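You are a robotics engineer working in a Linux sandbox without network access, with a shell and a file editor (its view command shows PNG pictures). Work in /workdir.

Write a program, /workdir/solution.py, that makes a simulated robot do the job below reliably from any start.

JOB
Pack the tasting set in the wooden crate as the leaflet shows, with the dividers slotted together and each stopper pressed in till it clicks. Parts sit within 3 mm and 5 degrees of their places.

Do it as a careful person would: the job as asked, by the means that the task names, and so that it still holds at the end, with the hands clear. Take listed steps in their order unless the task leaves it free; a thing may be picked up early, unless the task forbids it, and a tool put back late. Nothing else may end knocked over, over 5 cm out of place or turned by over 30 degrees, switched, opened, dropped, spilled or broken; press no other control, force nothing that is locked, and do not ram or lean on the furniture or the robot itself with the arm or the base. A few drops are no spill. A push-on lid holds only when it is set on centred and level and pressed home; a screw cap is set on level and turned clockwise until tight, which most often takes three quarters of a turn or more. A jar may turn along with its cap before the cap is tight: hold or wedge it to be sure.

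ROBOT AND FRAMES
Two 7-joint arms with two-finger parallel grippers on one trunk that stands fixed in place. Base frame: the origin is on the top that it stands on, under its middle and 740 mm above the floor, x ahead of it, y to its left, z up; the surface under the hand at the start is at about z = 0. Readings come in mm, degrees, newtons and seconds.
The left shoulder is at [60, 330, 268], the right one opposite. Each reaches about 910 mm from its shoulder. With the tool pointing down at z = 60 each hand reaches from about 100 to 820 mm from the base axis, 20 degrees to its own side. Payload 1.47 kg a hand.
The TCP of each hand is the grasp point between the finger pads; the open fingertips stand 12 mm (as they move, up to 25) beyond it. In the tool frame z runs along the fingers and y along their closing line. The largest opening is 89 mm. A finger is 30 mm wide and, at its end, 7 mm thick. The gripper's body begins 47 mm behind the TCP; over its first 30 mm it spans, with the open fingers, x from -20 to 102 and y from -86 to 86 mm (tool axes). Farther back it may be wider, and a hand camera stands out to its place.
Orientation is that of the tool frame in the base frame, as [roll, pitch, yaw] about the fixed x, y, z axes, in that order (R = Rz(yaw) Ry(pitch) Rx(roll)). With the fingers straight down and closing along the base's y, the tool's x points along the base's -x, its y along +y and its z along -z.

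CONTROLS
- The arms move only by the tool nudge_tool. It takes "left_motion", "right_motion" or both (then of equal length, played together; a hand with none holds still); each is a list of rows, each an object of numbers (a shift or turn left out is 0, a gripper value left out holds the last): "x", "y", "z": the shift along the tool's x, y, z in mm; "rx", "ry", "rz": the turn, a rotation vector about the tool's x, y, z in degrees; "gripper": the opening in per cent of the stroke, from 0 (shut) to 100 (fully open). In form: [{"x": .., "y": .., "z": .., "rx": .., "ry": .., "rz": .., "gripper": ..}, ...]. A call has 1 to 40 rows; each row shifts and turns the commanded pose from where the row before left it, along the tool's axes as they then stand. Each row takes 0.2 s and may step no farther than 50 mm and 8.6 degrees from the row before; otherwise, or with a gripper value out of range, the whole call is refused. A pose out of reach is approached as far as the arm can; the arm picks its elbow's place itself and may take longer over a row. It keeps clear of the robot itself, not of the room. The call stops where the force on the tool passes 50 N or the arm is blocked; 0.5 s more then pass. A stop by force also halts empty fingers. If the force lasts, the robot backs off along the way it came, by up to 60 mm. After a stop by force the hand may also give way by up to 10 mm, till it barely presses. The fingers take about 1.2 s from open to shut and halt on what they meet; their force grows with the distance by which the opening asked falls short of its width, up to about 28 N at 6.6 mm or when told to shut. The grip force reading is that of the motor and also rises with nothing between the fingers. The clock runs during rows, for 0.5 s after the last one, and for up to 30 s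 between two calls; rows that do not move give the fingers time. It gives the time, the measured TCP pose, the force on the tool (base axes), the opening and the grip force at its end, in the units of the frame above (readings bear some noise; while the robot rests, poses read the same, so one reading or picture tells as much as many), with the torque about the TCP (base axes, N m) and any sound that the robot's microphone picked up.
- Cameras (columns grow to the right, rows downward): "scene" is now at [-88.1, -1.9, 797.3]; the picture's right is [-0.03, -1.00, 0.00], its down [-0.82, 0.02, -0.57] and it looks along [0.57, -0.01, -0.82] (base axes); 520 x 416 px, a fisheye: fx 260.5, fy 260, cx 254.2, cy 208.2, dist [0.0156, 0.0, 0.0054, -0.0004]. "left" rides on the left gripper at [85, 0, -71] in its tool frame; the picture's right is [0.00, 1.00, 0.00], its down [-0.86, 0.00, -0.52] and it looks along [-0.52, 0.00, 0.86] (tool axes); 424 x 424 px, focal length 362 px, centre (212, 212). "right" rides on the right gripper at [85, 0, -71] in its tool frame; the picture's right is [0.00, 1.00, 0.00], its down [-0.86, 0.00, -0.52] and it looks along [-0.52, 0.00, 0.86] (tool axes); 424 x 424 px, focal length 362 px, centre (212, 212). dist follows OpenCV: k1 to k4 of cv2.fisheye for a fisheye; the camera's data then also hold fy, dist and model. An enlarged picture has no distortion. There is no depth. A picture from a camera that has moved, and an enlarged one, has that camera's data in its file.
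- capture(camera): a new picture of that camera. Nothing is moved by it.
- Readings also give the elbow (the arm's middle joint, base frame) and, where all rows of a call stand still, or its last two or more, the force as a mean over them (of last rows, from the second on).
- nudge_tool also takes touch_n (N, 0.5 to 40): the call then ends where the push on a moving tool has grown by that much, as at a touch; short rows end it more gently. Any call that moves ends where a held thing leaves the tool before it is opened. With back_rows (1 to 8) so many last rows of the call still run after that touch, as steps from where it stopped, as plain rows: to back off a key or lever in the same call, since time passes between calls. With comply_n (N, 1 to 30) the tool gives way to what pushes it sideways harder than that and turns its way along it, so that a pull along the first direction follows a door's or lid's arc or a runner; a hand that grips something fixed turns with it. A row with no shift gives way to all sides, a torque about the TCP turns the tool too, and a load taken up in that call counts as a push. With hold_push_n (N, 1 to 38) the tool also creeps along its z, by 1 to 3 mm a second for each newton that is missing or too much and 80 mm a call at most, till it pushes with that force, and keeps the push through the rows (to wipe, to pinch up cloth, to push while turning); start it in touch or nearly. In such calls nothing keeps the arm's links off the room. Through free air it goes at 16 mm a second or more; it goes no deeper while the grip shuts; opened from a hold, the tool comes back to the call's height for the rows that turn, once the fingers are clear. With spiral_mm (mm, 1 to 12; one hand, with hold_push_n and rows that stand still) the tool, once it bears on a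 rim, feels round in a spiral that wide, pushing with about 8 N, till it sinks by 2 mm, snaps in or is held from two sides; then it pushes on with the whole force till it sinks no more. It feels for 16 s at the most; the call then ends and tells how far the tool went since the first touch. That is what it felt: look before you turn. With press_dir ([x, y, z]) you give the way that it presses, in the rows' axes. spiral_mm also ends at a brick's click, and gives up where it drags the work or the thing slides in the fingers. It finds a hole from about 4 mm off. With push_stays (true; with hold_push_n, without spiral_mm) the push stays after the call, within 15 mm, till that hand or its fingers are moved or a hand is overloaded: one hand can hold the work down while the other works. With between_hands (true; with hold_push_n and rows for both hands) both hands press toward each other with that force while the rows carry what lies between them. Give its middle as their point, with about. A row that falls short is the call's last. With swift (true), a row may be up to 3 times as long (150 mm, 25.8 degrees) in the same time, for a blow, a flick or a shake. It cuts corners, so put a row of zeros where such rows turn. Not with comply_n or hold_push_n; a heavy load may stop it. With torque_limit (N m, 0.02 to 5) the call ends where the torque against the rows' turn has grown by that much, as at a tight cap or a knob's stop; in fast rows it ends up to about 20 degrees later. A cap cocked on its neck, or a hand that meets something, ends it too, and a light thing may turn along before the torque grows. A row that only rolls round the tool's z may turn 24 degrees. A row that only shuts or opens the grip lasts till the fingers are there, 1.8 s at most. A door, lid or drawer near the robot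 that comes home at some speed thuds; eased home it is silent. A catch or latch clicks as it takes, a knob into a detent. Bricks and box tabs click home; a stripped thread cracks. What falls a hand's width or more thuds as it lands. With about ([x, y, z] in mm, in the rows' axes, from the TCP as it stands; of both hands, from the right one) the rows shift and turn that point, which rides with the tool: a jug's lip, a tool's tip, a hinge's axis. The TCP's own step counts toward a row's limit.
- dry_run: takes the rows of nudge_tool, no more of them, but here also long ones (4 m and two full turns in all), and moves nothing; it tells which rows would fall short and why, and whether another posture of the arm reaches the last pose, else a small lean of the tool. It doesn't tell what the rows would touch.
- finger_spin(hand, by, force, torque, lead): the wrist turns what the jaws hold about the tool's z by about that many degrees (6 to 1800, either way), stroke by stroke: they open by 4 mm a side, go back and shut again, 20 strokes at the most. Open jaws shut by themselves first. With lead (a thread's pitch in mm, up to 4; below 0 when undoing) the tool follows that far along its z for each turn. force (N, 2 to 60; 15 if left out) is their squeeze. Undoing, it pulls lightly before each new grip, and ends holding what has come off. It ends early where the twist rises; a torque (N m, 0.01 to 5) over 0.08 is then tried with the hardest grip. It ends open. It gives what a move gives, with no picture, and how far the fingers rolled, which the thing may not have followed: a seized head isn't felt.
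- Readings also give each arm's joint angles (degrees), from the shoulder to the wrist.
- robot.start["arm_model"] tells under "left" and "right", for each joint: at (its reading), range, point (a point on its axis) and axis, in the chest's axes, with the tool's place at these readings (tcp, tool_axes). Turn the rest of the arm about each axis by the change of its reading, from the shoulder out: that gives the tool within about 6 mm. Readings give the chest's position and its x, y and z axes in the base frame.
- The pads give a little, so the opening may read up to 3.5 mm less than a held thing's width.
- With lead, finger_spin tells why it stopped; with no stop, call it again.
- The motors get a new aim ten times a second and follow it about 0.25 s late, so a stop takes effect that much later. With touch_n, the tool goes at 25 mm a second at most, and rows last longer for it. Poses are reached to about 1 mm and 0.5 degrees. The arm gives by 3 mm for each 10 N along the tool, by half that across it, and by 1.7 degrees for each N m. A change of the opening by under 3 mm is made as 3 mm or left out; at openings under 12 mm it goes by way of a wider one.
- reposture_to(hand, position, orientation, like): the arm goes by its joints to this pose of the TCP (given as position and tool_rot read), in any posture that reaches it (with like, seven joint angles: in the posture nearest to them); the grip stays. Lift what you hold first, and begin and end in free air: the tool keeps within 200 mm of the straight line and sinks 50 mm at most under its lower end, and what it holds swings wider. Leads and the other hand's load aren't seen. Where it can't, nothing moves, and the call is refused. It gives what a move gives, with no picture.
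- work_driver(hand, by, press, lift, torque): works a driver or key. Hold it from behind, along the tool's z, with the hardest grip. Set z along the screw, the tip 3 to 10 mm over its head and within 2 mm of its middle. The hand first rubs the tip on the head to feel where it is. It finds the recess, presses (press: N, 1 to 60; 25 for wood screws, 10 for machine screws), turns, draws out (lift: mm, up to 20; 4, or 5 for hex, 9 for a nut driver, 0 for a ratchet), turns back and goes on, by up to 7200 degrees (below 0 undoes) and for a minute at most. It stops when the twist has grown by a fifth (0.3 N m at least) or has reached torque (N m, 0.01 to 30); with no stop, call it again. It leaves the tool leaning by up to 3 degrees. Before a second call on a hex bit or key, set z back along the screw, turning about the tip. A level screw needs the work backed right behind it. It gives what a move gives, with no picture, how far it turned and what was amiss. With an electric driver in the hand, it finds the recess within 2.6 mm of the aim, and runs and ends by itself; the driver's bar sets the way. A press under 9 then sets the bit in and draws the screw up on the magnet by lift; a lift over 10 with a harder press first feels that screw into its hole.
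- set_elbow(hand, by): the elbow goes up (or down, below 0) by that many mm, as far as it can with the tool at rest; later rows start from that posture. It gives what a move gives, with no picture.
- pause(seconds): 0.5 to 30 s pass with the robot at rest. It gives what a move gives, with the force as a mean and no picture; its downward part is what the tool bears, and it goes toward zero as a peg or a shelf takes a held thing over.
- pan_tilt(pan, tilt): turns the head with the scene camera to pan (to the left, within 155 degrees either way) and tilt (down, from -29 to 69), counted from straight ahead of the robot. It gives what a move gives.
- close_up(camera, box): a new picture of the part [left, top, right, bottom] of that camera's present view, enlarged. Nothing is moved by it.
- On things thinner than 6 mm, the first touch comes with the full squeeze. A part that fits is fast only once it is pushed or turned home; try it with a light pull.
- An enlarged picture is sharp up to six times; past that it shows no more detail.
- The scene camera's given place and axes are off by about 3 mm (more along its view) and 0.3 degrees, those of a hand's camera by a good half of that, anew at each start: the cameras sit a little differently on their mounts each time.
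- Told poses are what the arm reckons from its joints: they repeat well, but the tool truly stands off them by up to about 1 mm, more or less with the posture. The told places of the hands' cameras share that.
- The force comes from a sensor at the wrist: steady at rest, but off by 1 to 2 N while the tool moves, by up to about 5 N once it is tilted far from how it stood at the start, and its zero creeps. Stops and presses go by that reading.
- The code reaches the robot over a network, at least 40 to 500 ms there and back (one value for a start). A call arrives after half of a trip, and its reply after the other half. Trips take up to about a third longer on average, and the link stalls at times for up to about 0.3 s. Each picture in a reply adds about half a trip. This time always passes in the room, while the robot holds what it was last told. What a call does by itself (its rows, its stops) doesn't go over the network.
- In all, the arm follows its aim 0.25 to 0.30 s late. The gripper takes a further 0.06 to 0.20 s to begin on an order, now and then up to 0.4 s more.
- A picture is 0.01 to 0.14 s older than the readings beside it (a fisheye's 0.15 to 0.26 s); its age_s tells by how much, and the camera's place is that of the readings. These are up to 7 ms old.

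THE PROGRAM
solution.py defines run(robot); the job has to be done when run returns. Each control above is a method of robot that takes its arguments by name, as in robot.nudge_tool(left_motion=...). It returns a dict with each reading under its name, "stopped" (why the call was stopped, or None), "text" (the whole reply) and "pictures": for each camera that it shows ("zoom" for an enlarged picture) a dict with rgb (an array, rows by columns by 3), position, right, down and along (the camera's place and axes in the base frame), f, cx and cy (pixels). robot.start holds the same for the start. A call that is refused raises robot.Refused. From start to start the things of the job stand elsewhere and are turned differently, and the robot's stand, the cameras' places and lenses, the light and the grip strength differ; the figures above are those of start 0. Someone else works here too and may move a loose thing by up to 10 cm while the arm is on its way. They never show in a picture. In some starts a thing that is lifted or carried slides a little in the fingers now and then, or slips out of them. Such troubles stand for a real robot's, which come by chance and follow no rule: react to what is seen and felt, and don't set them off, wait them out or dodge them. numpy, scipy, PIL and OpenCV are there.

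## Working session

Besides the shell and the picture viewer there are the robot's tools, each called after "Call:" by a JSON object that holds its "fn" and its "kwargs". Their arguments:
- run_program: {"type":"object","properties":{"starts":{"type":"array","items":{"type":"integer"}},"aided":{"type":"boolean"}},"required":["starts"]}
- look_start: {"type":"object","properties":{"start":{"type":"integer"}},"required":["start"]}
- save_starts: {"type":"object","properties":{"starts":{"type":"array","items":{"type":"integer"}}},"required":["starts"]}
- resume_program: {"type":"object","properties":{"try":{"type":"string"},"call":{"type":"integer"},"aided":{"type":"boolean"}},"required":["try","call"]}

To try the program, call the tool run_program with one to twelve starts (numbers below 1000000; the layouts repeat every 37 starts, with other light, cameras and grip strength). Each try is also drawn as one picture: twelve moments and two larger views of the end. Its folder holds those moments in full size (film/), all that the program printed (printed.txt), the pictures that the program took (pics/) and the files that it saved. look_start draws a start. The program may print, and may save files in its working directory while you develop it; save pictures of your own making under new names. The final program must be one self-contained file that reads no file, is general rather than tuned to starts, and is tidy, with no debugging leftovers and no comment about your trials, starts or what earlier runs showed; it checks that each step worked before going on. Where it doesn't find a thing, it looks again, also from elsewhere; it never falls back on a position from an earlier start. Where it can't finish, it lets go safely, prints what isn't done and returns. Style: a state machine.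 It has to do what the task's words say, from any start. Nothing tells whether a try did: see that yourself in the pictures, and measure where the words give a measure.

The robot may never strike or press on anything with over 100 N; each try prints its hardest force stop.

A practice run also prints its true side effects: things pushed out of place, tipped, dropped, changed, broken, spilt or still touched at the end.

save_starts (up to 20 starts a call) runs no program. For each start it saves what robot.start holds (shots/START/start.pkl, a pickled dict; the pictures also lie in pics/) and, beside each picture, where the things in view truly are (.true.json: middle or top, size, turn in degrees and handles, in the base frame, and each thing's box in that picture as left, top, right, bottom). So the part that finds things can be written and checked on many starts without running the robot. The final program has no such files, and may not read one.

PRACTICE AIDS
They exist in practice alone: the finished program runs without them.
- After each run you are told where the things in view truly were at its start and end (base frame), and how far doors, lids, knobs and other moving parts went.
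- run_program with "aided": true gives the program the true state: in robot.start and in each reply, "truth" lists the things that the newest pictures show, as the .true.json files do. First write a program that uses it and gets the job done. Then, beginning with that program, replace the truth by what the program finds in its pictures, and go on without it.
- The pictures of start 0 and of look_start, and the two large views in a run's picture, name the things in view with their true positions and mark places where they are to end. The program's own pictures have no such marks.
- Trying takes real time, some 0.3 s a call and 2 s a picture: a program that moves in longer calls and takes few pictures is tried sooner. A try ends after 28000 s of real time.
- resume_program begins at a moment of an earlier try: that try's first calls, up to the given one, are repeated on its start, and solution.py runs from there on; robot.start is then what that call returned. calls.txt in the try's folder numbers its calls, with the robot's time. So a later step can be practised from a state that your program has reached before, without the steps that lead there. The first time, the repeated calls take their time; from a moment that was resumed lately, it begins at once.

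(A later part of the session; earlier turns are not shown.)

```bash
cd /workdir && cat src/j_job.py
```

```text
# ---------------------------------------------------------------- the job

def camera_pose(x, y, z, yaw, dip):
    """The tool pose with the hand's camera at this place, looking that way (in degrees)."""
    R = tool_down(rad(yaw), rad(dip) - CAMERA_DIP)
    return Pose(np.array([x, y, z]) - R @ CAMERA_AT, R)


PARKED = {"left": Pose(np.array([-130.0, 750, 330]), tool_down(rad(30))),
          "right": Pose(np.array([150.0, -760, 350]), tool_down(rad(-150)))}
HEAD_POSES = [(-3, 62), (-15, 55), (12, 68)]
TOURS = [[camera_pose(*row) for row in rows] for rows in (
    [(220, -600, 430, 90, 65), (620, -330, 430, 180, 68), (540, -20, 430, 180, 72), (330, 130, 430, 180, 68),
     (330, -130, 430, 180, 68), (400, -420, 430, 180, 72)],
    [(480, -560, 430, 120, 66), (330, -330, 430, -10, 64), (330, -20, 430, -20, 62), (260, 230, 430, -90, 62),
     (200, -120, 430, -110, 64)])]
SWING_HEIGHT = 290.0    # the arm changes its posture no lower than this
CRATE_FIT = 0.25        # the score of a crate that is really there
CENTRED = 2.0           # a solid farther than this from its place is set in again
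SEARCH = 1.6 * np.array([0 * X, 0 * X, X, -X, Y, -Y])    # how the aim is varied when a thing doesn't go in
MOST_TROUBLES, MOST_TRIES, MOST_STATES = 20, 12, 900


class Job:
    """The state machine. Each state is a method that gives the next one."""

    def __init__(self, robot):
        self.robot, self.world, self.arms = robot, World(), Arms(robot)
        self.eyes, self.planner = Eyes(robot, self.arms), Planner(self.world, self.arms)
        self.hand = None        # the one at work; the other is parked
        self.plan = None
        self.place = None       # where in the crate the plan leads, if it does
        self.grasp = None       # how a thing is held, if one is
        self.waiting = None     # and how the other hand holds it, during a hand-over
        self.strays = []        # dividers, where they were lost or found fallen
        self.exit = None        # the pose to back off to, while the fingers are among things
        self.views = []         # of the whole table, from the last survey
        self.tries = Counter()
        self.troubles = 0
        self.reviewed = self.crate_doubted = False

    def run(self):
        state = self.begin
        for _ in range(MOST_STATES):
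            try:
                state = state()
            except (Trouble, self.robot.Refused) as trouble:
                print(f"Trouble in state {state.__name__}: {trouble}")
                self.troubles += 1
                state = self.recover if self.troubles < MOST_TROUBLES else None
            if state is None:
                break
        self.finish()

    # ------------------------------------------------------------ moving

    def try_travel(self, pose, q=None, gap=None, floor=None):
        """Go to a pose, over all that is on the table; tells whether there was a way."""
        hand, arms = self.hand, self.arms
        load = hand_balls(max(arms.gap(hand), gap or 0))
        if self.grasp:
            load = np.vstack([load, balls(self.grasp.thing.skin()[::2], 1.0)])
        if q is None:
            q = posture(hand, pose.p, pose.R)[0]
        if is_flipped(q) != is_flipped(arms.joints(hand)) and not self.flip_wrist(q, gap):
            return False
        for attempt in range(2):
            path = self.planner.route(hand, pose, q, load, floor or self.world.skyline()) or self.planner.route(hand, pose, q, load, RIM + 8)
            hindrance = arms.hindrance(hand, path) if path else "no route"
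            if not hindrance:
                arms.move(hand, path, 35.0 if self.grasp else 45.0, gap=gap)
                arms.raise_elbow(hand, q)
                arms.reach(hand, pose)
                arms.rest()
                return True
            if attempt or is_flipped(q) or "no clear posture" in hindrance:
                return False
            high = arms.tool(hand).at_height(max(arms.tool(hand).p[2], SWING_HEIGHT))
            if not arms.hindrance(hand, [high]):
                arms.move(hand, [high])
            if arms.tool(hand).p[2] > 0.5 * SWING_HEIGHT:
                arms.reposture(hand, posture(hand, high.p, high.R)[0])

    def flip_wrist(self, q, gap):
        """Flip the wrist, or flip it back, as that posture has it: high up, and well away from the shoulder."""
        hand = self.hand
        flipped = q if is_flipped(q) else self.arms.joints(hand)
        p, R = forward(hand, flipped)[:2]
        outward = unit((p - shoulder(hand)) * [1, 1, 0])
        for reach, rise in ((300, 0), (360, 50), (250, 0), (300, 100)):
            high = Pose(shoulder(hand) + reach * outward, R).at_height(SWING_HEIGHT + rise)
            (first, short), (second, also_short) = posture(hand, high.p, R), follow(hand, flipped, high.p, R)
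            if max(short, also_short) < 1 and is_flipped(second) and not is_flipped(first):
                first, second = (first, second) if is_flipped(q) else (second, first)
                if self.try_travel(high, first, gap) and self.arms.reposture(hand, second):
                    return True
        return False

    def travel(self, pose, q=None, gap=None, floor=None):
        if not self.try_travel(pose, q, gap, floor):
            raise Trouble("no way leads there")

    def park(self, floor=None):
        q = posture(self.hand, PARKED[self.hand].p, PARKED[self.hand].R)[0]
        self.travel(PARKED[self.hand], q, None if self.grasp else STROKE, floor)
        if np.abs(self.arms.joints(self.hand) - q).max() > rad(20):
            self.arms.reposture(self.hand, q)

    def use(self, hand):
        if self.hand not in (None, hand):
            self.park()
        self.hand = hand

    def approach(self, station, gap=None):
        """Go to a station's backed-off pose; tells whether the arm got there and can go on in."""
        if (self.try_travel(station.above, station.q, gap)
                and not self.arms.hindrance(self.hand, [station.pose, station.pose.shifted(-8 * Z)])):
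            return True
        self.planner.failed[self.hand].append(station.pose)
        return False

    def is_at(self, pose):
        tool = self.arms.tool(self.hand)
        return dist(tool.p, pose.p) < 14 and tool.angle_to(pose) < rad(18)

    def go_in(self, station, pose, touch=5.0):
        """Go from a station's backed-off pose to a pose on its way; tells whether something was felt before."""
        hand, arms = self.hand, self.arms
        arms.reach(hand, station.above)
        self.exit = station.above
        return arms.move(hand, [pose], 10.0, touch) or arms.reach(hand, pose, touch)

    def feel_along(self, way, length, touch):
        """Go that way till something is felt, and ease off; gives how far the tool went."""
        hand, arms = self.hand, self.arms
        start, unloaded = arms.tool(hand), arms.force(hand)
        if arms.move(hand, [start.shifted(length * way)], 2.0, touch):
            arms.rest()
        gone, push = (arms.tool(hand).p - start.p) @ way, (unloaded - arms.force(hand)) @ way
        if push > 2:
            arms.shift(hand, [(1 - push) / GIVE * way])
        return gone

    def sink_to(self, z, touch):
        """Feel straight down; gives how far above the height z the tool was stopped."""
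        height = self.arms.tool(self.hand).p[2] - z
        return height - self.feel_along(-Z, height + 7, touch)

    def lower(self, station, sink, touch=4.0):
        """Go down till something is felt, about sink below a station; gives how far above that it was."""
        z = station.pose.p[2] - sink
        if self.go_in(station, station.pose.shifted(7 * Z), touch):
            return self.arms.tool(self.hand).p[2] - z
        return self.sink_to(z, touch)

    def back_off(self):
        if self.exit is not None:
            self.arms.move(self.hand, [self.exit], 18.0)
            self.arms.reach(self.hand, self.exit)
            self.arms.rest()
            self.exit = None

    def let_go(self):
        grasp, self.grasp = self.grasp, None
        self.arms.grip(self.hand, max(grasp.opening - 2, 0))
        self.back_off()

    def change_hands(self):
        """Go on with the other hand, while this one stays where it is."""
        self.world.other_arm = limb_balls(self.hand, self.arms.joints(self.hand), self.arms.gap(self.hand))
        self.hand, self.grasp, self.waiting = OTHER[self.hand], self.waiting, self.grasp

    def beside_divider(self, divider, move):
        """Make a move that also keeps clear of a divider in the other hand."""
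        arm = self.world.other_arm
        self.world.other_arm = np.vstack([arm, balls(divider.skin(), 8.0)])
        try:
            return move()
        finally:
            self.world.other_arm = arm

    # ------------------------------------------------------------ looking

    def shots_from(self, poses):
        shots = [self.eyes.shoot(self.hand) for pose in poses if self.try_travel(pose, gap=STROKE)]
        if not shots:
            raise Trouble("the camera can't be brought there")
        return shots

    def views_around(self, point, half, count):
        """Close views of a point from different sides, one after the other."""
        tried, taken = [], []
        while len(taken) < count and (pose := self.planner.viewpoint(self.hand, point, tried, taken)):
            tried.append(pose)
            if self.try_travel(pose, gap=STROKE):
                taken.append(pose)
                yield self.eyes.look(self.hand, point, half)

    def close_views(self, solid):
        return list(self.views_around(solid.p, 4 * solid.shape.half, 3))

    def identify(self, views, sure, region=TABLE):
        """Find the solids that are still to be packed, beyond those that are sure."""
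        world = self.world
        for view in views:
            view.hide(world.leaflet.out([x * X + up * LEAFLET_UP for x in (-200, 200) for up in (15, LEAFLET_LENGTH)]))
        finder = Finder(views, world.ground, region)
        for solid in world.contents() + sure:
            finder.explain(solid)
        world.loose = list(sure)
        for colour in (*reversed(COLOURS), "brown"):
            while shapes := [shape for shape, tint in world.unseen() if tint == colour]:
                solid = finder.next(shapes, colour)
                if solid is None:
                    break
                finder.explain(solid)
                world.loose.append(solid)

    def find_near(self, solid):
        """Find a solid that was left lying, and may have rolled."""
        count = len(self.world.loose)
        self.identify(self.close_views(solid), self.world.loose, (solid.p[:2] - 100, solid.p[:2] + 100))
        if len(self.world.loose) == count:
            raise Trouble(f"the {solid} has rolled away")

    def check_free(self, view, point, but=None):
        """Make sure that no unknown glass or bottle stands near a point."""
        finder = Finder([view], self.world.ground, (point[:2] - 90, point[:2] + 90))
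        for solid in self.world.loose + self.world.contents() + [but] * (but is not None):
            finder.explain(solid, 6.0)
        for colour in COLOURS:
            stranger = finder.next([GLASS, BOTTLE], colour)
            if stranger and stranger.fit > GOOD_FIT and showing(view, stranger)[0] > 0.6:
                raise Trouble(f"a {stranger} has been put near by")

    def find_again(self, thing):
        """Fit a thing anew, from the hand that is about to take it."""
        view = self.eyes.look(self.hand)
        if isinstance(thing, Divider) and thing.fallen:
            views = self.world.hide_known_edges([view, self.eyes.look("scene", thing.middle, 170)], thing)
            seen, value = fit_fallen(views, thing, 2 * np.eye(3)[:2], rad(1) * Z[None])
            if value < FALLEN_FIT:
                raise Trouble(f"the fallen {thing} isn't seen where it was")
            return seen
        if isinstance(thing, Divider):
            (near, value), (far, far_value) = (fit_divider([one], thing) for one in (view, self.eyes.look("scene", thing.p, 170)))
            if max(value, far_value) < DIVIDER_FIT:
                raise Trouble(f"the {thing} isn't seen where it was")
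            along = np.median(near.pose.into([thing.p, near.p, far.p])[:, 0])
            return replace(near, pose=near.pose.shifted(along * near.pose.R[:, 0])) if value > DIVIDER_FIT else thing
        views = [self.eyes.look(self.hand, thing.p, 40)] if thing.shape is STOPPER else [view]
        seen, value = track(views, thing, self.world.ground)
        if value < SEEN_FIT:
            seen, value = track([self.eyes.look("scene", thing.p, 110)], thing, self.world.ground)
            if value < SEEN_FIT or dist(seen.p, thing.p) > 3:
                self.planner.failed[self.hand].append(self.plan.pick.pose)
                raise Trouble(f"the {thing} isn't seen where it was")
            seen = thing
        self.check_free(view, thing.p, seen)
        return seen

    def sight_grasp(self, view):
        """See whether the held solid has slid down between the pads or turned there; one view hardly tells its distance."""
        tool, thing = self.arms.tool(self.hand), self.grasp.thing
        if abs(self.arms.gap(self.hand) - self.grasp.width) > 5:
            raise Trouble(f"the {thing} is no longer held as it was")
        if isinstance(thing, Solid):
            solid, (x, y, z) = thing.moved(tool), tool.R.T
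            views = [self.eyes.look(self.hand, solid.p, 28)] if solid.shape is STOPPER else [view]
            pads = tool.out((tip_reach(self.grasp.width) - 8) * Z)
            best, top = solid, fit_solid(views, solid, 0.6 * tool.R.T, rad(1) * y)[1]
            for shift, swing, lead in ((5 * unit(y[2] * y - Z), [], 0.1), ([2 * x, 2 * z], rad(10) * y, 0.15)):
                seen, value = fit_solid(views, solid, shift, swing, (4.0, 2.0, 0.7), pivot=pads)
                if value > max(top + lead, SEEN_FIT) and dist(seen.along(-seen.shape.half), solid.along(-solid.shape.half)) > 3:
                    best, top = seen, value
            self.grasp = replace(self.grasp, thing=best.moved(tool.inverse()))

    def crate_views(self, views):
        """The views, without what lies over the crate."""
        things = self.world.contents() + ([self.grasp.thing.moved(self.arms.tool(self.hand))] if self.grasp else [])
        views = [copy(view) for view in views]
        for view in views:
            view.free = view.free.copy()
            for thing in things:
                skin = thing.skin()
                view.hide(skin[skin[:, 2] > RIM - 5])
        return views

    def sight_crate(self, view):
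        """Fit the crate anew; tells whether it is where it was. If it seems not to be, the arm makes way for a clear look."""
        world, edges = self.world, grid_edges(self.world.seated)
        near, scene = self.crate_views([view, self.eyes.look("scene", world.crate.p, 250)])
        clearest = scene if scene.sees(world.crate.out(edges[:, :3])).mean() > 0.15 else near
< truncated lines 296-511 >
....hand)
        if not self.approach(plan.pick, plan.grasp.opening):
            return self.choose
        things = world.dividers if isinstance(plan.pick.target, Divider) else world.loose
        index = things.index(plan.pick.target)
        things[index] = thing = self.find_again(plan.pick.target)
        pick = plan.pick = self.planner.station(self.hand, [thing], plan.grasp, thing, 0.0, slanted=True)
        if pick is None:
            return self.choose
        if not self.is_at(pick.above):
            return self.take
        del things[index]
        self.seize(pick, plan.grasp)
        if isinstance(thing, Divider):
            self.exit = pick.pose.shifted(BACK_OFF * Z)
        if plan.dragged:
            return self.drag
        self.back_off()
        self.sight_grasp(self.eyes.look(self.hand))
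        return self.hand_over if plan.handed else self.carry

    def seize(self, pick, grasp):
        """Go in and shut the fingers. For the edges of a divider, the fingertips go on till they nearly touch what it lies on."""
        arms, thing = self.arms, pick.target
        if self.go_in(pick, pick.pose, 2.5 if grasp.edgewise else 5.0):
            arms.shift(self.hand, [6 * pick.way])
            if dist(arms.tool(self.hand).p, pick.pose.p) > 4:
                self.planner.failed[self.hand].append(pick.pose)
                raise Trouble(f"the fingers met something on their way to the {thing}")
        if grasp.edgewise and self.feel_along(pick.pose.R[:, 2], 7.0, 2.0) < 6:
            arms.shift(self.hand, [-2 * pick.pose.R[:, 2]])
        arms.grip(self.hand, 0)
        if abs(arms.gap(self.hand) - grasp.width + 0.7) > (6.0 if grasp.edgewise else 2.5):
            arms.grip(self.hand, grasp.opening)
            self.planner.failed[self.hand].append(pick.pose)
            raise Trouble(f"the fingers didn't get hold of the {thing}")
        aside = (arms.tool(self.hand).into(thing.p) - grasp.thing.p) * [1, 0, 1]
        self.grasp = replace(grasp, thing=grasp.thing.moved(Pose(aside, np.eye(3))), width=arms.gap(self.hand))

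    def hand_over(self):
        """Hold a divider out, and have the other hand take it by its top."""
        arms, eyes, giver = self.arms, self.eyes, self.hand
        meeting = self.planner.meeting(giver, self.grasp)
        if meeting is None:
            raise Trouble("the hands can't meet")
        give, take = meeting
        self.travel(give.pose, give.q)
        self.sight_grasp(None)
        divider, grasp = self.grasp.thing.moved(arms.tool(giver)), divider_grasp(self.grasp.thing.length)
        self.change_hands()
        if not self.beside_divider(divider, lambda: self.approach(take, grasp.opening)):
            raise Trouble("the hands can't meet")
        views = [eyes.look(giver), eyes.look(self.hand), eyes.look("scene", divider.middle, 170)]
        seen, value = fit_fallen(views, divider, 2 * np.eye(3), divider.pose.R.T * [[rad(5)], [rad(1)], [rad(2)]])
        if value < FALLEN_FIT:
            raise Trouble(f"the {divider} isn't seen in the hand")
        pose = seen.pose @ take.target.pose.inverse() @ take.pose
        self.seize(replace(take, target=seen, pose=pose, way=-pose.R[:, 2]), grasp)
        self.plan = Plan(self.hand, grasp, self.plan.put, self.plan.put)
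        self.change_hands()
        self.exit = give.above
        return self.withdraw

    def withdraw(self):
        """End a hand-over: this hand leaves the divider to the other one."""
        if self.grasp:
            self.let_go()
        self.back_off()
        self.beside_divider(self.waiting.thing.moved(self.arms.tool(OTHER[self.hand])), self.park)
        self.change_hands()
        self.world.other_arm = None
        return self.recover if self.plan.handed else self.carry

    def put_station(self):
        goal = self.goal(self.place, self.grasp.thing)[0] if self.place else self.plan.put.target
        station = self.planner.station(self.hand, [goal], self.grasp, None, 0.0)
        if station is None:
            raise Trouble(f"the {self.grasp.thing} can't be put there as it is held")
        aside = about_z(station.pose.yaw) @ SEARCH[self.tries["seat", self.place] % len(SEARCH)]
        return replace(station, pose=station.pose.shifted(aside))

    def carry(self):
        """Bring the held thing over its goal, and make sure of both."""
        thing = self.grasp.thing
        put = self.put_station()
        if not self.approach(put):
            return self.carry
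        view = self.eyes.look(self.hand)
        self.sight_grasp(view)
        if self.place is None:
            self.check_free(view, put.target.p, self.grasp.thing.moved(self.arms.tool(self.hand)))
        elif not self.sight_crate(view):
            return self.carry
        elif self.place in self.world.packed:
            self.measure(view, self.place)
        self.plan.put = self.put_station()
        if not self.is_at(self.plan.put.above):
            return self.carry
        if self.place is None:
            return self.set_down
        return self.seat_divider if isinstance(thing, Divider) else self.seat_stopper if thing.shape is STOPPER else self.seat_solid

    def seat(self, tolerance, touch, eases=0):
        """Lower the held thing into its place and let go. Where it catches, press a little and give way to the side."""
        hand, arms, put = self.hand, self.arms, self.plan.put
        sink, unloaded = self.goal(self.place, self.grasp.thing)[1], arms.force(hand)
        height = self.lower(put, sink, touch)
        for _ in range(eases):
            if height > tolerance:
                arms.shift(hand, [-4 * Z])
                arms.shift(hand, [((arms.force(hand) - unloaded) / [2.5, 2.5, GIVE]).clip([-2, -2, 0], [2, 2, 4])])
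                height = self.sink_to(put.pose.p[2] - sink, touch)
        if height < tolerance:
            self.let_go()
            return True
        self.back_off()
        if height > DIVIDER_HEIGHT + 10:
            raise Trouble(f"something is in the way of the {self.grasp.thing}")
        self.tries["seat", self.place] += 1
        if self.tries["seat", self.place] % len(SEARCH) == 0:
            raise Trouble(f"the {self.grasp.thing} doesn't go in")
        return False

    def seat_divider(self):
        return self.tamp_divider if self.seat(12, 5.0, 4) else self.carry

    def seat_solid(self):
        if not self.seat(12, 3.0):
            return self.carry
        self.world.packed[self.place] = self.place
        self.tries["seat", self.place] = 0
        self.inspect(self.place)
        return self.choose

    def seat_stopper(self):
        if not self.seat(6, 3.0):
            return self.carry
        self.world.corked.add(self.place)
        return self.choose

    def set_down(self):
        """Leave the held thing on the table, to take it anew."""
        world, put = self.world, self.plan.put
        thing = put.target
        if isinstance(thing, Divider):
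            self.lower(put, 0.0)
            self.let_go()
            return self.survey
        drop = thing.lowest - world.ground(thing.p[None])[0]
        early = self.lower(put, drop) > drop + 6
        self.tries["land"] = self.tries["land"] + 1 if early else 0
        if self.tries["land"] % 2:
            self.planner.failed[self.hand].append(put.pose)
            raise Trouble(f"the {thing} lands on something")
        self.let_go()
        if early:       # at a second spot too: it has turned in the fingers
            return self.survey
        thing = replace(thing, p=thing.p - drop * Z)
        if thing.tilt < rad(10):
            world.loose.append(thing)
        else:
            self.find_near(thing)
        return self.choose

    def drag(self):
        """Draw a held solid along the table, bearing a little of its weight; or push a divider."""
        arms, plan, pushed = self.arms, self.plan, isinstance(self.grasp.thing, Divider)
        start = arms.tool(self.hand).shifted(0 * Z if pushed else 2 * Z)
        arms.move(self.hand, [start, start.shifted((plan.put.pose.p - plan.pick.pose.p) * [1, 1, 0])], 8.0, 8.0)
        tool = arms.tool(self.hand)
        thing, self.exit = self.grasp.thing.moved(tool), tool.shifted(BACK_OFF * plan.pick.way)
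        self.let_go()
        if pushed:
            self.strays.append(thing)
            return self.find_rack
        self.find_near(thing)
        return self.choose

    def centre(self):
        """Lift a solid that stands off the middle of its cell just clear of the floor, and shift it."""
        world, arms, place = self.world, self.arms, self.place
        self.tries["centre", place] += 1
        plan = self.plan = self.planner.best_plan(world.packed[place].moved(world.crate), [(0, [place.moved(world.crate)])])
        if plan is None:
            return self.choose
        self.use(plan.hand)
        if not self.approach(plan.pick, plan.grasp.opening):
            return self.choose
        self.inspect(place)
        solid = world.packed[place].moved(world.crate)
        plan.pick = self.planner.station(self.hand, [solid], plan.grasp, solid, 0.0)
        if self.is_centred(place) or plan.pick is None or not self.is_at(plan.pick.above):
            return self.choose
        self.seize(plan.pick, plan.grasp)
        tool = arms.tool(self.hand)
        goal = tool.shifted(world.crate.out(place.p) - tool.out(self.grasp.thing.p)).at_height(tool.p[2])
        arms.move(self.hand, [tool.shifted(4 * Z)], 4.0)
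        arms.reach(self.hand, goal.shifted(4 * Z), 4.0)
        self.sink_to(goal.p[2], 3.0)
        self.exit = goal.shifted(BACK_OFF * Z)
        self.let_go()
        self.inspect(place)
        return self.choose

    # ------------------------------------------------------------ states: pressing

    def feel_top(self, top, touch):
        """Come down on a point with shut fingers; gives how far above it they were stopped."""
        station = self.planner.press_station(self.hand, top)
        if station is None:
            raise Trouble("the fingers can't be brought there")
        if not self.is_at(station.above):
            self.travel(station.above, station.q)
        self.arms.grip(self.hand, 0)
        return self.lower(station, 0.0, touch)

    def tamp_divider(self):
        """Press a divider home, and feel that its top is level with the rim."""
        world = self.world
        self.tries["tamp", self.place] += 1
        top = world.crate.out(self.place.pose.out(DIVIDER_HEIGHT * Z))
        height = self.feel_top(top, 9.0)
        self.back_off()
        if abs(height) > 2.5:
            raise Trouble(f"the {self.place} isn't in its seat")
        world.seated.append(self.place)
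        return self.find_rack if world.missing_lengths() or any(other.fallen for other in world.dividers) else self.choose

    def press_stopper(self):
        """Press in small steps till it clicks, while keeping the fingers from dragging the bottle."""
        world, arms = self.world, self.arms
        self.tries["press", self.place] += 1
        self.use(self.hand or "right")
        stopper = stopper_on(world.packed[self.place].moved(world.crate))
        station = self.planner.press_station(self.hand, stopper.along(STOPPER.half))
        self.travel(station.above, station.q, 40.0)
        self.inspect(self.place)
        stopper, unloaded = stopper_on(world.packed[self.place].moved(world.crate)), arms.force(self.hand)
        if self.feel_top(stopper.along(STOPPER.half), 3.0) < -4:
            world.corked.remove(self.place)
            raise Trouble("the stopper isn't on its bottle")
        shifts, clicked = [], False
        while not clicked and (push := arms.force(self.hand) - unloaded)[2] < 36 and len(shifts) < 16:
            shifts.append((push / 3).clip(-1, 1) * [1, 1, 0] - 2.5 * Z)
            arms.shift(self.hand, shifts[-1:])
            clicked = "snap" in arms.readings["text"] or "click" in arms.readings["text"]
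        arms.shift(self.hand, [-shift for shift in reversed(shifts)])
        self.back_off()
        if clicked:
            world.pressed.add(self.place)
        self.arms.grip(self.hand, 40.0)
        self.inspect(self.place)
        return self.choose

    # ------------------------------------------------------------ states: ending and recovering

    def review(self):
        """Look the crate over from several sides."""
        world = self.world
        self.use("right")
        views = []
        for view in self.views_around(world.crate.p + CRATE_HEIGHT * Z, 160, 3):
            self.sight_crate(view)
            view.pose = world.crate.inverse() @ view.pose
            views.append(view)
        for view in views:
            view.pose = world.crate @ view.pose
        for place in list(world.packed):
            seen = self.sight_packed(views, place)
            if seen is None and place not in world.corked:
                del world.packed[place]
            elif seen and dist(seen.p, place.p) > CENTRED + 1:
                world.packed[place] = seen
        self.reviewed = True
        self.tries["review"] += 1
        return self.survey if world.unseen() and self.tries["review"] < 3 else self.choose

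    def recover(self):
        """Get the fingers out, put down what they still hold, and look at everything anew."""
        arms = self.arms
        arms.rest()
        if self.grasp and isinstance(self.grasp.thing, Divider):
            self.strays.append(self.grasp.thing.moved(arms.tool(self.hand)))
        if self.grasp and arms.gap(self.hand) < 0.5 * self.grasp.width:
            self.grasp = None
        if self.waiting:
            return self.withdraw
        self.back_off()
        if self.grasp is None:
            return self.survey
        self.place = None
        self.plan.put = self.planner.refuge(self.hand, self.grasp, self.plan.pick)
        self.travel(self.plan.put.above, self.plan.put.q)
        return self.set_down

    def finish(self):
        world = self.world
        try:
            if self.waiting:
                self.withdraw()
            if self.grasp:
                self.travel(self.plan.pick.above, self.plan.pick.q)
                self.lower(self.plan.pick, 0.0)
                self.let_go()
            self.back_off()
            self.use(None)
        except (Trouble, self.robot.Refused) as trouble:
            print(f"The hand could not be cleared: {trouble}")
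        undone = ([f"{seat} not seated" for seat in DIVIDER_SEATS if seat not in world.seated]
                  + [f"{place} not packed" for place in BOTTLE_PLACES + GLASS_PLACES if place not in world.packed]
                  + [f"{place} not centred" for place, solid in world.packed.items() if dist(solid.p, place.p) > 3]
                  + [f"stopper of the {place} not clicked in" for place in BOTTLE_PLACES if place not in world.pressed])
        print("Not done: " + ", ".join(undone) if undone else "The tasting set is packed.")


def run(robot):
    Job(robot).run()
```

```bash
cd /workdir && sed -n 294,513p src/j_job.py
```

```text
        near, scene = self.crate_views([view, self.eyes.look("scene", world.crate.p, 250)])
        clearest = scene if scene.sees(world.crate.out(edges[:, :3])).mean() > 0.15 else near
        crate, value = fit_crate([clearest], world.crate, edges=edges)
        if value < CRATE_FIT or dist(crate.p, world.crate.p) > 4:
            if self.crate_doubted:      # a clear look has only just confirmed it
                self.crate_doubted = False
                return True
            self.park(RIM + 2 * BOTTLE.half)
            crate, value = find_crate([self.eyes.look("scene", world.crate.p, 300)])
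            if value < CRATE_FIT:
                raise Trouble("the crate can't be seen")
            self.crate_doubted, world.crate = dist(crate.p, world.crate.p) < 3, crate
            return False
        if clearest is scene and near.sees(crate.out(edges[:, :3])).mean() > 0.2:
            trust = 0.25 if self.grasp and isinstance(self.grasp.thing, Divider) else 1.0      # it hides much
            crate = crate.towards(fit_crate([near], crate, (3, 1.5, 0.8), edges)[0], trust)
        self.crate_doubted, world.crate = False, crate
        return True

    def sight_packed(self, views, place):
        """The solid in a place of the crate, in the crate's frame, if it shows. A stopper tells where its bottle is."""
        world = self.world
        solid = world.packed.get(place, place).moved(world.crate)
        shown = stopper_on(solid, place in world.pressed) if place in world.corked else solid
        seen, value = fit_solid(views, shown, 3 * np.eye(3)[:2], [], (0.8, 0.7), RIM, samples=250)
        if value > SEEN_FIT and dist(world.crate.into(seen.p)[:2], place.p[:2]) < 9:
            return replace(solid, p=solid.p + seen.p - shown.p).moved(world.crate.inverse())
        return None

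    def measure(self, view, place):
        if self.grasp:
            view.hide(self.grasp.thing.moved(self.arms.tool(self.hand)).skin())
        self.world.packed[place] = self.sight_packed([view], place) or self.world.packed[place]

    def inspect(self, place):
        """Measure a solid in the crate from the hand that stands over it."""
        view, self.reviewed = self.eyes.look(self.hand), False
        self.sight_crate(view)
        self.measure(view, place)

    def is_centred(self, place):
        return dist(self.world.packed[place].p, place.p) < CENTRED or self.tries["centre", place] > 3

    # ------------------------------------------------------------ states: taking stock

    def begin(self):
        for hand in SIDE:
            self.hand = hand
            self.park(275.0)
        self.hand = None
        return self.survey

    def survey(self):
        """Find the crate and what stands around it with the scene camera."""
        world, eyes = self.world, self.eyes
        self.use(None)
        for pan, tilt in HEAD_POSES:
            eyes.turn_head(pan, tilt)
            scene = eyes.calibrate([eyes.shoot("scene", np.array([320.0, y, 0]), 350) for y in (230, -240)])
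            (world.crate, crate_fit), (world.mat, mat_fit) = find_crate(scene), find_mat(scene)
            if crate_fit > CRATE_FIT and mat_fit > 0.1:
                break
        else:
            raise Trouble("the crate can't be found")
        world.leaflet = find_leaflet(scene, world.mat)[0]
        self.use("right")
        views = eyes.calibrate(self.shots_from(TOURS[0]))
        world.mat = fit_mat(views, world.mat)[0]
        world.crate = fit_crate(self.crate_views(views), world.crate, (5, 2.5, 0.8), grid_edges(world.seated))[0]
        if eyes.correction is None:
            eyes.correction = register(scene, world.crate, world.mat)
            for view in scene:
                view.pose = eyes.correction @ view.pose
        self.views = views + scene
        world.leaflet, world.stand = find_leaflet(self.views, world.mat)[0], find_stand(self.views, world.mat)[0]
        cloth = find_cloth(self.views)
        world.cloth = cKDTree(cloth) if len(cloth) else None
        return self.take_stock

    def take_stock(self):
        """Find the bottles, stoppers and glasses; look closer at doubtful ones, and from elsewhere for missing ones."""
        world, views, inspected = self.world, self.views, []
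        for place in world.places_for(Solid(STOPPER, "brown", Z, Z)):      # a stopper may have slipped into a bottle
            stopper, value = fit_solid(views, stopper_on(world.packed[place].moved(world.crate)), np.eye(3)[:2], [])
            if value > GOOD_FIT and self.tries["press", place] < 2:
                world.corked.add(place)
        known = [solid for solid in world.loose if solid.fit > GOOD_FIT]
        fits = [track(views, solid, world.ground) for solid in known]
        sure = [seen for solid, (seen, value) in zip(known, fits) if value > GOOD_FIT and dist(seen.p, solid.p) < 2]
        self.identify(views, sure)
        for place in BOTTLE_PLACES + GLASS_PLACES:      # and another thing into its cell
            if place not in world.packed and (place.shape, place.colour) in world.unseen() and not world.free_seats():
                seen = self.sight_packed(views, place)
                if seen and all(dist(solid.p, world.crate.out(seen.p)) > 20 for solid in world.loose):
                    world.packed[place] = seen
        if world.unseen():
            views += [self.eyes.develop(shot) for shot in self.shots_from(TOURS[1])]
            self.identify(views, sure)
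        for _ in range(2):
            doubtful = [solid for solid in world.loose if solid not in sure and (solid.shape is STOPPER or solid.fit < GOOD_FIT)
                        and all(dist(solid.p, other.p) > 20 for other in inspected)]
            if doubtful:
                for solid in sorted(doubtful, key=lambda solid: solid.p[1]):
                    views += self.close_views(solid)
                inspected += doubtful
                self.identify(views, [solid for solid in world.loose if solid not in doubtful])
        for solid in list(world.loose):
            for place in world.places_for(solid):
                if solid.tilt < rad(10) and dist(world.crate.into(solid.p), place.p) < 10:
                    world.loose.remove(solid)
                    world.packed[place] = replace(place, p=np.append(world.crate.into(solid.p)[:2], place.p[2]))
        self.reviewed = False
        return self.find_rack if world.free_seats() else self.choose

    def find_rack(self):
        """Find the dividers in the rack. One that is missing there may have slipped into its seat."""
        world = self.world
        self.use("left")
        x, y, _ = world.mat.out(RACK_AT)
        views = [self.eyes.look("scene", np.array([x, y, 30]), 220)]
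        views += self.eyes.calibrate(self.shots_from([camera_pose(x, y - 125, 275, 90, 62), camera_pose(x - 110, y, 300, 10, 66)]))
        world.rack = find_rails(views, world.mat)
        world.dividers = find_dividers(views, world.rack, [seat.length for seat in world.free_seats()])
        if not world.missing_lengths():
            return self.choose
        self.park()
        view = self.eyes.look("scene", world.crate.p, 220)
        for seat in world.free_seats():
            if shows_seated(view, seat.moved(world.crate)) and self.tries["tamp", seat] < 3:
                self.place = seat
                return self.tamp_divider
        return self.find_fallen

    def find_fallen(self):
        """Look for a divider that has left the rack: where one was last lost or seen, at the rack, and at the crate."""
        world, length, searched, fits = self.world, self.world.missing_lengths()[0], [], []
        for pose in [stray.pose for stray in self.strays[:-4:-1]] + [world.rack, world.crate]:
            point = np.append(pose.p[:2], 30)
            if all(dist(point, other) > 60 for other in searched) and all(value < 2 * FALLEN_FIT for _, value in fits):
                views = world.hide_known_edges([self.eyes.look("scene", point, 220), *self.views_around(point, 190, 3)])
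                fits.append(search_fallen(views, Divider(length, pose), world.support_distance))
                searched.append(point)
        divider, value = max(fits, key=lambda fit: fit[1])
        if value < FALLEN_FIT:
            raise Trouble("a divider can't be found")
        world.dividers.append(divider)
        self.strays.append(divider)
        return self.choose

    # ------------------------------------------------------------ states: choosing

    def goal(self, place, thing):
        """Where the held thing is brought for a place, and how far it then still goes down."""
        crate = self.world.crate
        if isinstance(thing, Divider):
            return replace(place, pose=crate @ place.pose.shifted(48 * Z)), 48.0
        sink = 10.0 if thing.shape is STOPPER else 1.0
        bottle = place if self.tries["seat", place] % 3 == 1 else self.world.packed.get(place)
        goal = (stopper_on(bottle) if thing.shape is STOPPER else place).moved(crate)
        return replace(goal, p=goal.p + sink * Z), sink

    def choose(self):
        """Plan the leaflet's next step."""
        world = self.world
        if seats := world.free_seats():
            options = [(divider, seat) for divider in world.dividers for seat in seats if divider.length == seat.length == seats[0].length]
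            options.sort(key=lambda option: (not option[0].fallen,
                                             sum(dist(option[0].p, other.p) < 1.3 * RACK_PITCH for other in world.dividers),
                                             *(dist(p, shoulder("left")) for p in (option[0].p, world.crate.out(option[1].p)))))
            return self.plan_for(options)
        for place in world.packed:
            if place in world.corked - world.pressed and self.tries["press", place] < MOST_TRIES:
                self.place = place
                return self.press_stopper
            if not self.is_centred(place):
                self.place = place
                return self.centre
        for shape in (BOTTLE, STOPPER, GLASS):
            options = [(solid, places[0]) for solid in world.loose if solid.shape is shape for places in [world.places_for(solid)]
                       if places and self.tries["take", places[0], shape] < MOST_TRIES]
            if options:
                options.sort(key=lambda option: (option[0].tilt > rad(10), dist(option[0].p, world.crate.p)))
                return self.plan_for(options)
        return None if self.reviewed else self.review

    def plan_for(self, options):
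        """Take the first of these things that can be brought to its place, or nearer to it; else clear the way to one."""
        for thing, place in options:
            goal = self.goal(place, thing)[0]
            plan = self.planner.best_plan(thing, [(0, [goal])] + self.planner.resting_goals(thing))
            if plan is None and isinstance(thing, Divider) and thing.fallen:
                plan = self.planner.rescue_plan(thing, goal)
            if plan:
                self.plan, self.place = plan, place if plan.put.target is goal else None
                self.tries["take", place, getattr(thing, "shape", None)] += 1
                return self.take
        for thing, place in options:
            if self.tries["drag", place] < 3:
                self.plan, self.place = self.planner.shift_plan(thing, self.goal(place, thing)[0]), None
                if self.plan:
                    self.tries["drag", place] += 1
                    return self.take
        for thing, place in options:
            for other in sorted(self.world.loose, key=lambda other: dist(other.p, thing.p))[1:4]:
                plan = dist(other.p, thing.p) < 170 and self.planner.best_plan(other, self.planner.resting_goals(other, thing))
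                if plan and self.tries["clear", thing] < 3:
                    self.plan, self.place = plan, None
                    self.tries["clear", thing] += 1
                    return self.take
        for thing, place in options:
            self.tries["take", place, getattr(thing, "shape", None)] += 3
        raise Trouble("nothing of this step can be reached")

    # ------------------------------------------------------------ states: moving a thing

    def take(self):
        plan, arms, world = self.plan, self.arms, self.world
        self.use(plan.hand)
        if not self.approach(plan.pick, plan.grasp.opening):
            return self.choose
```

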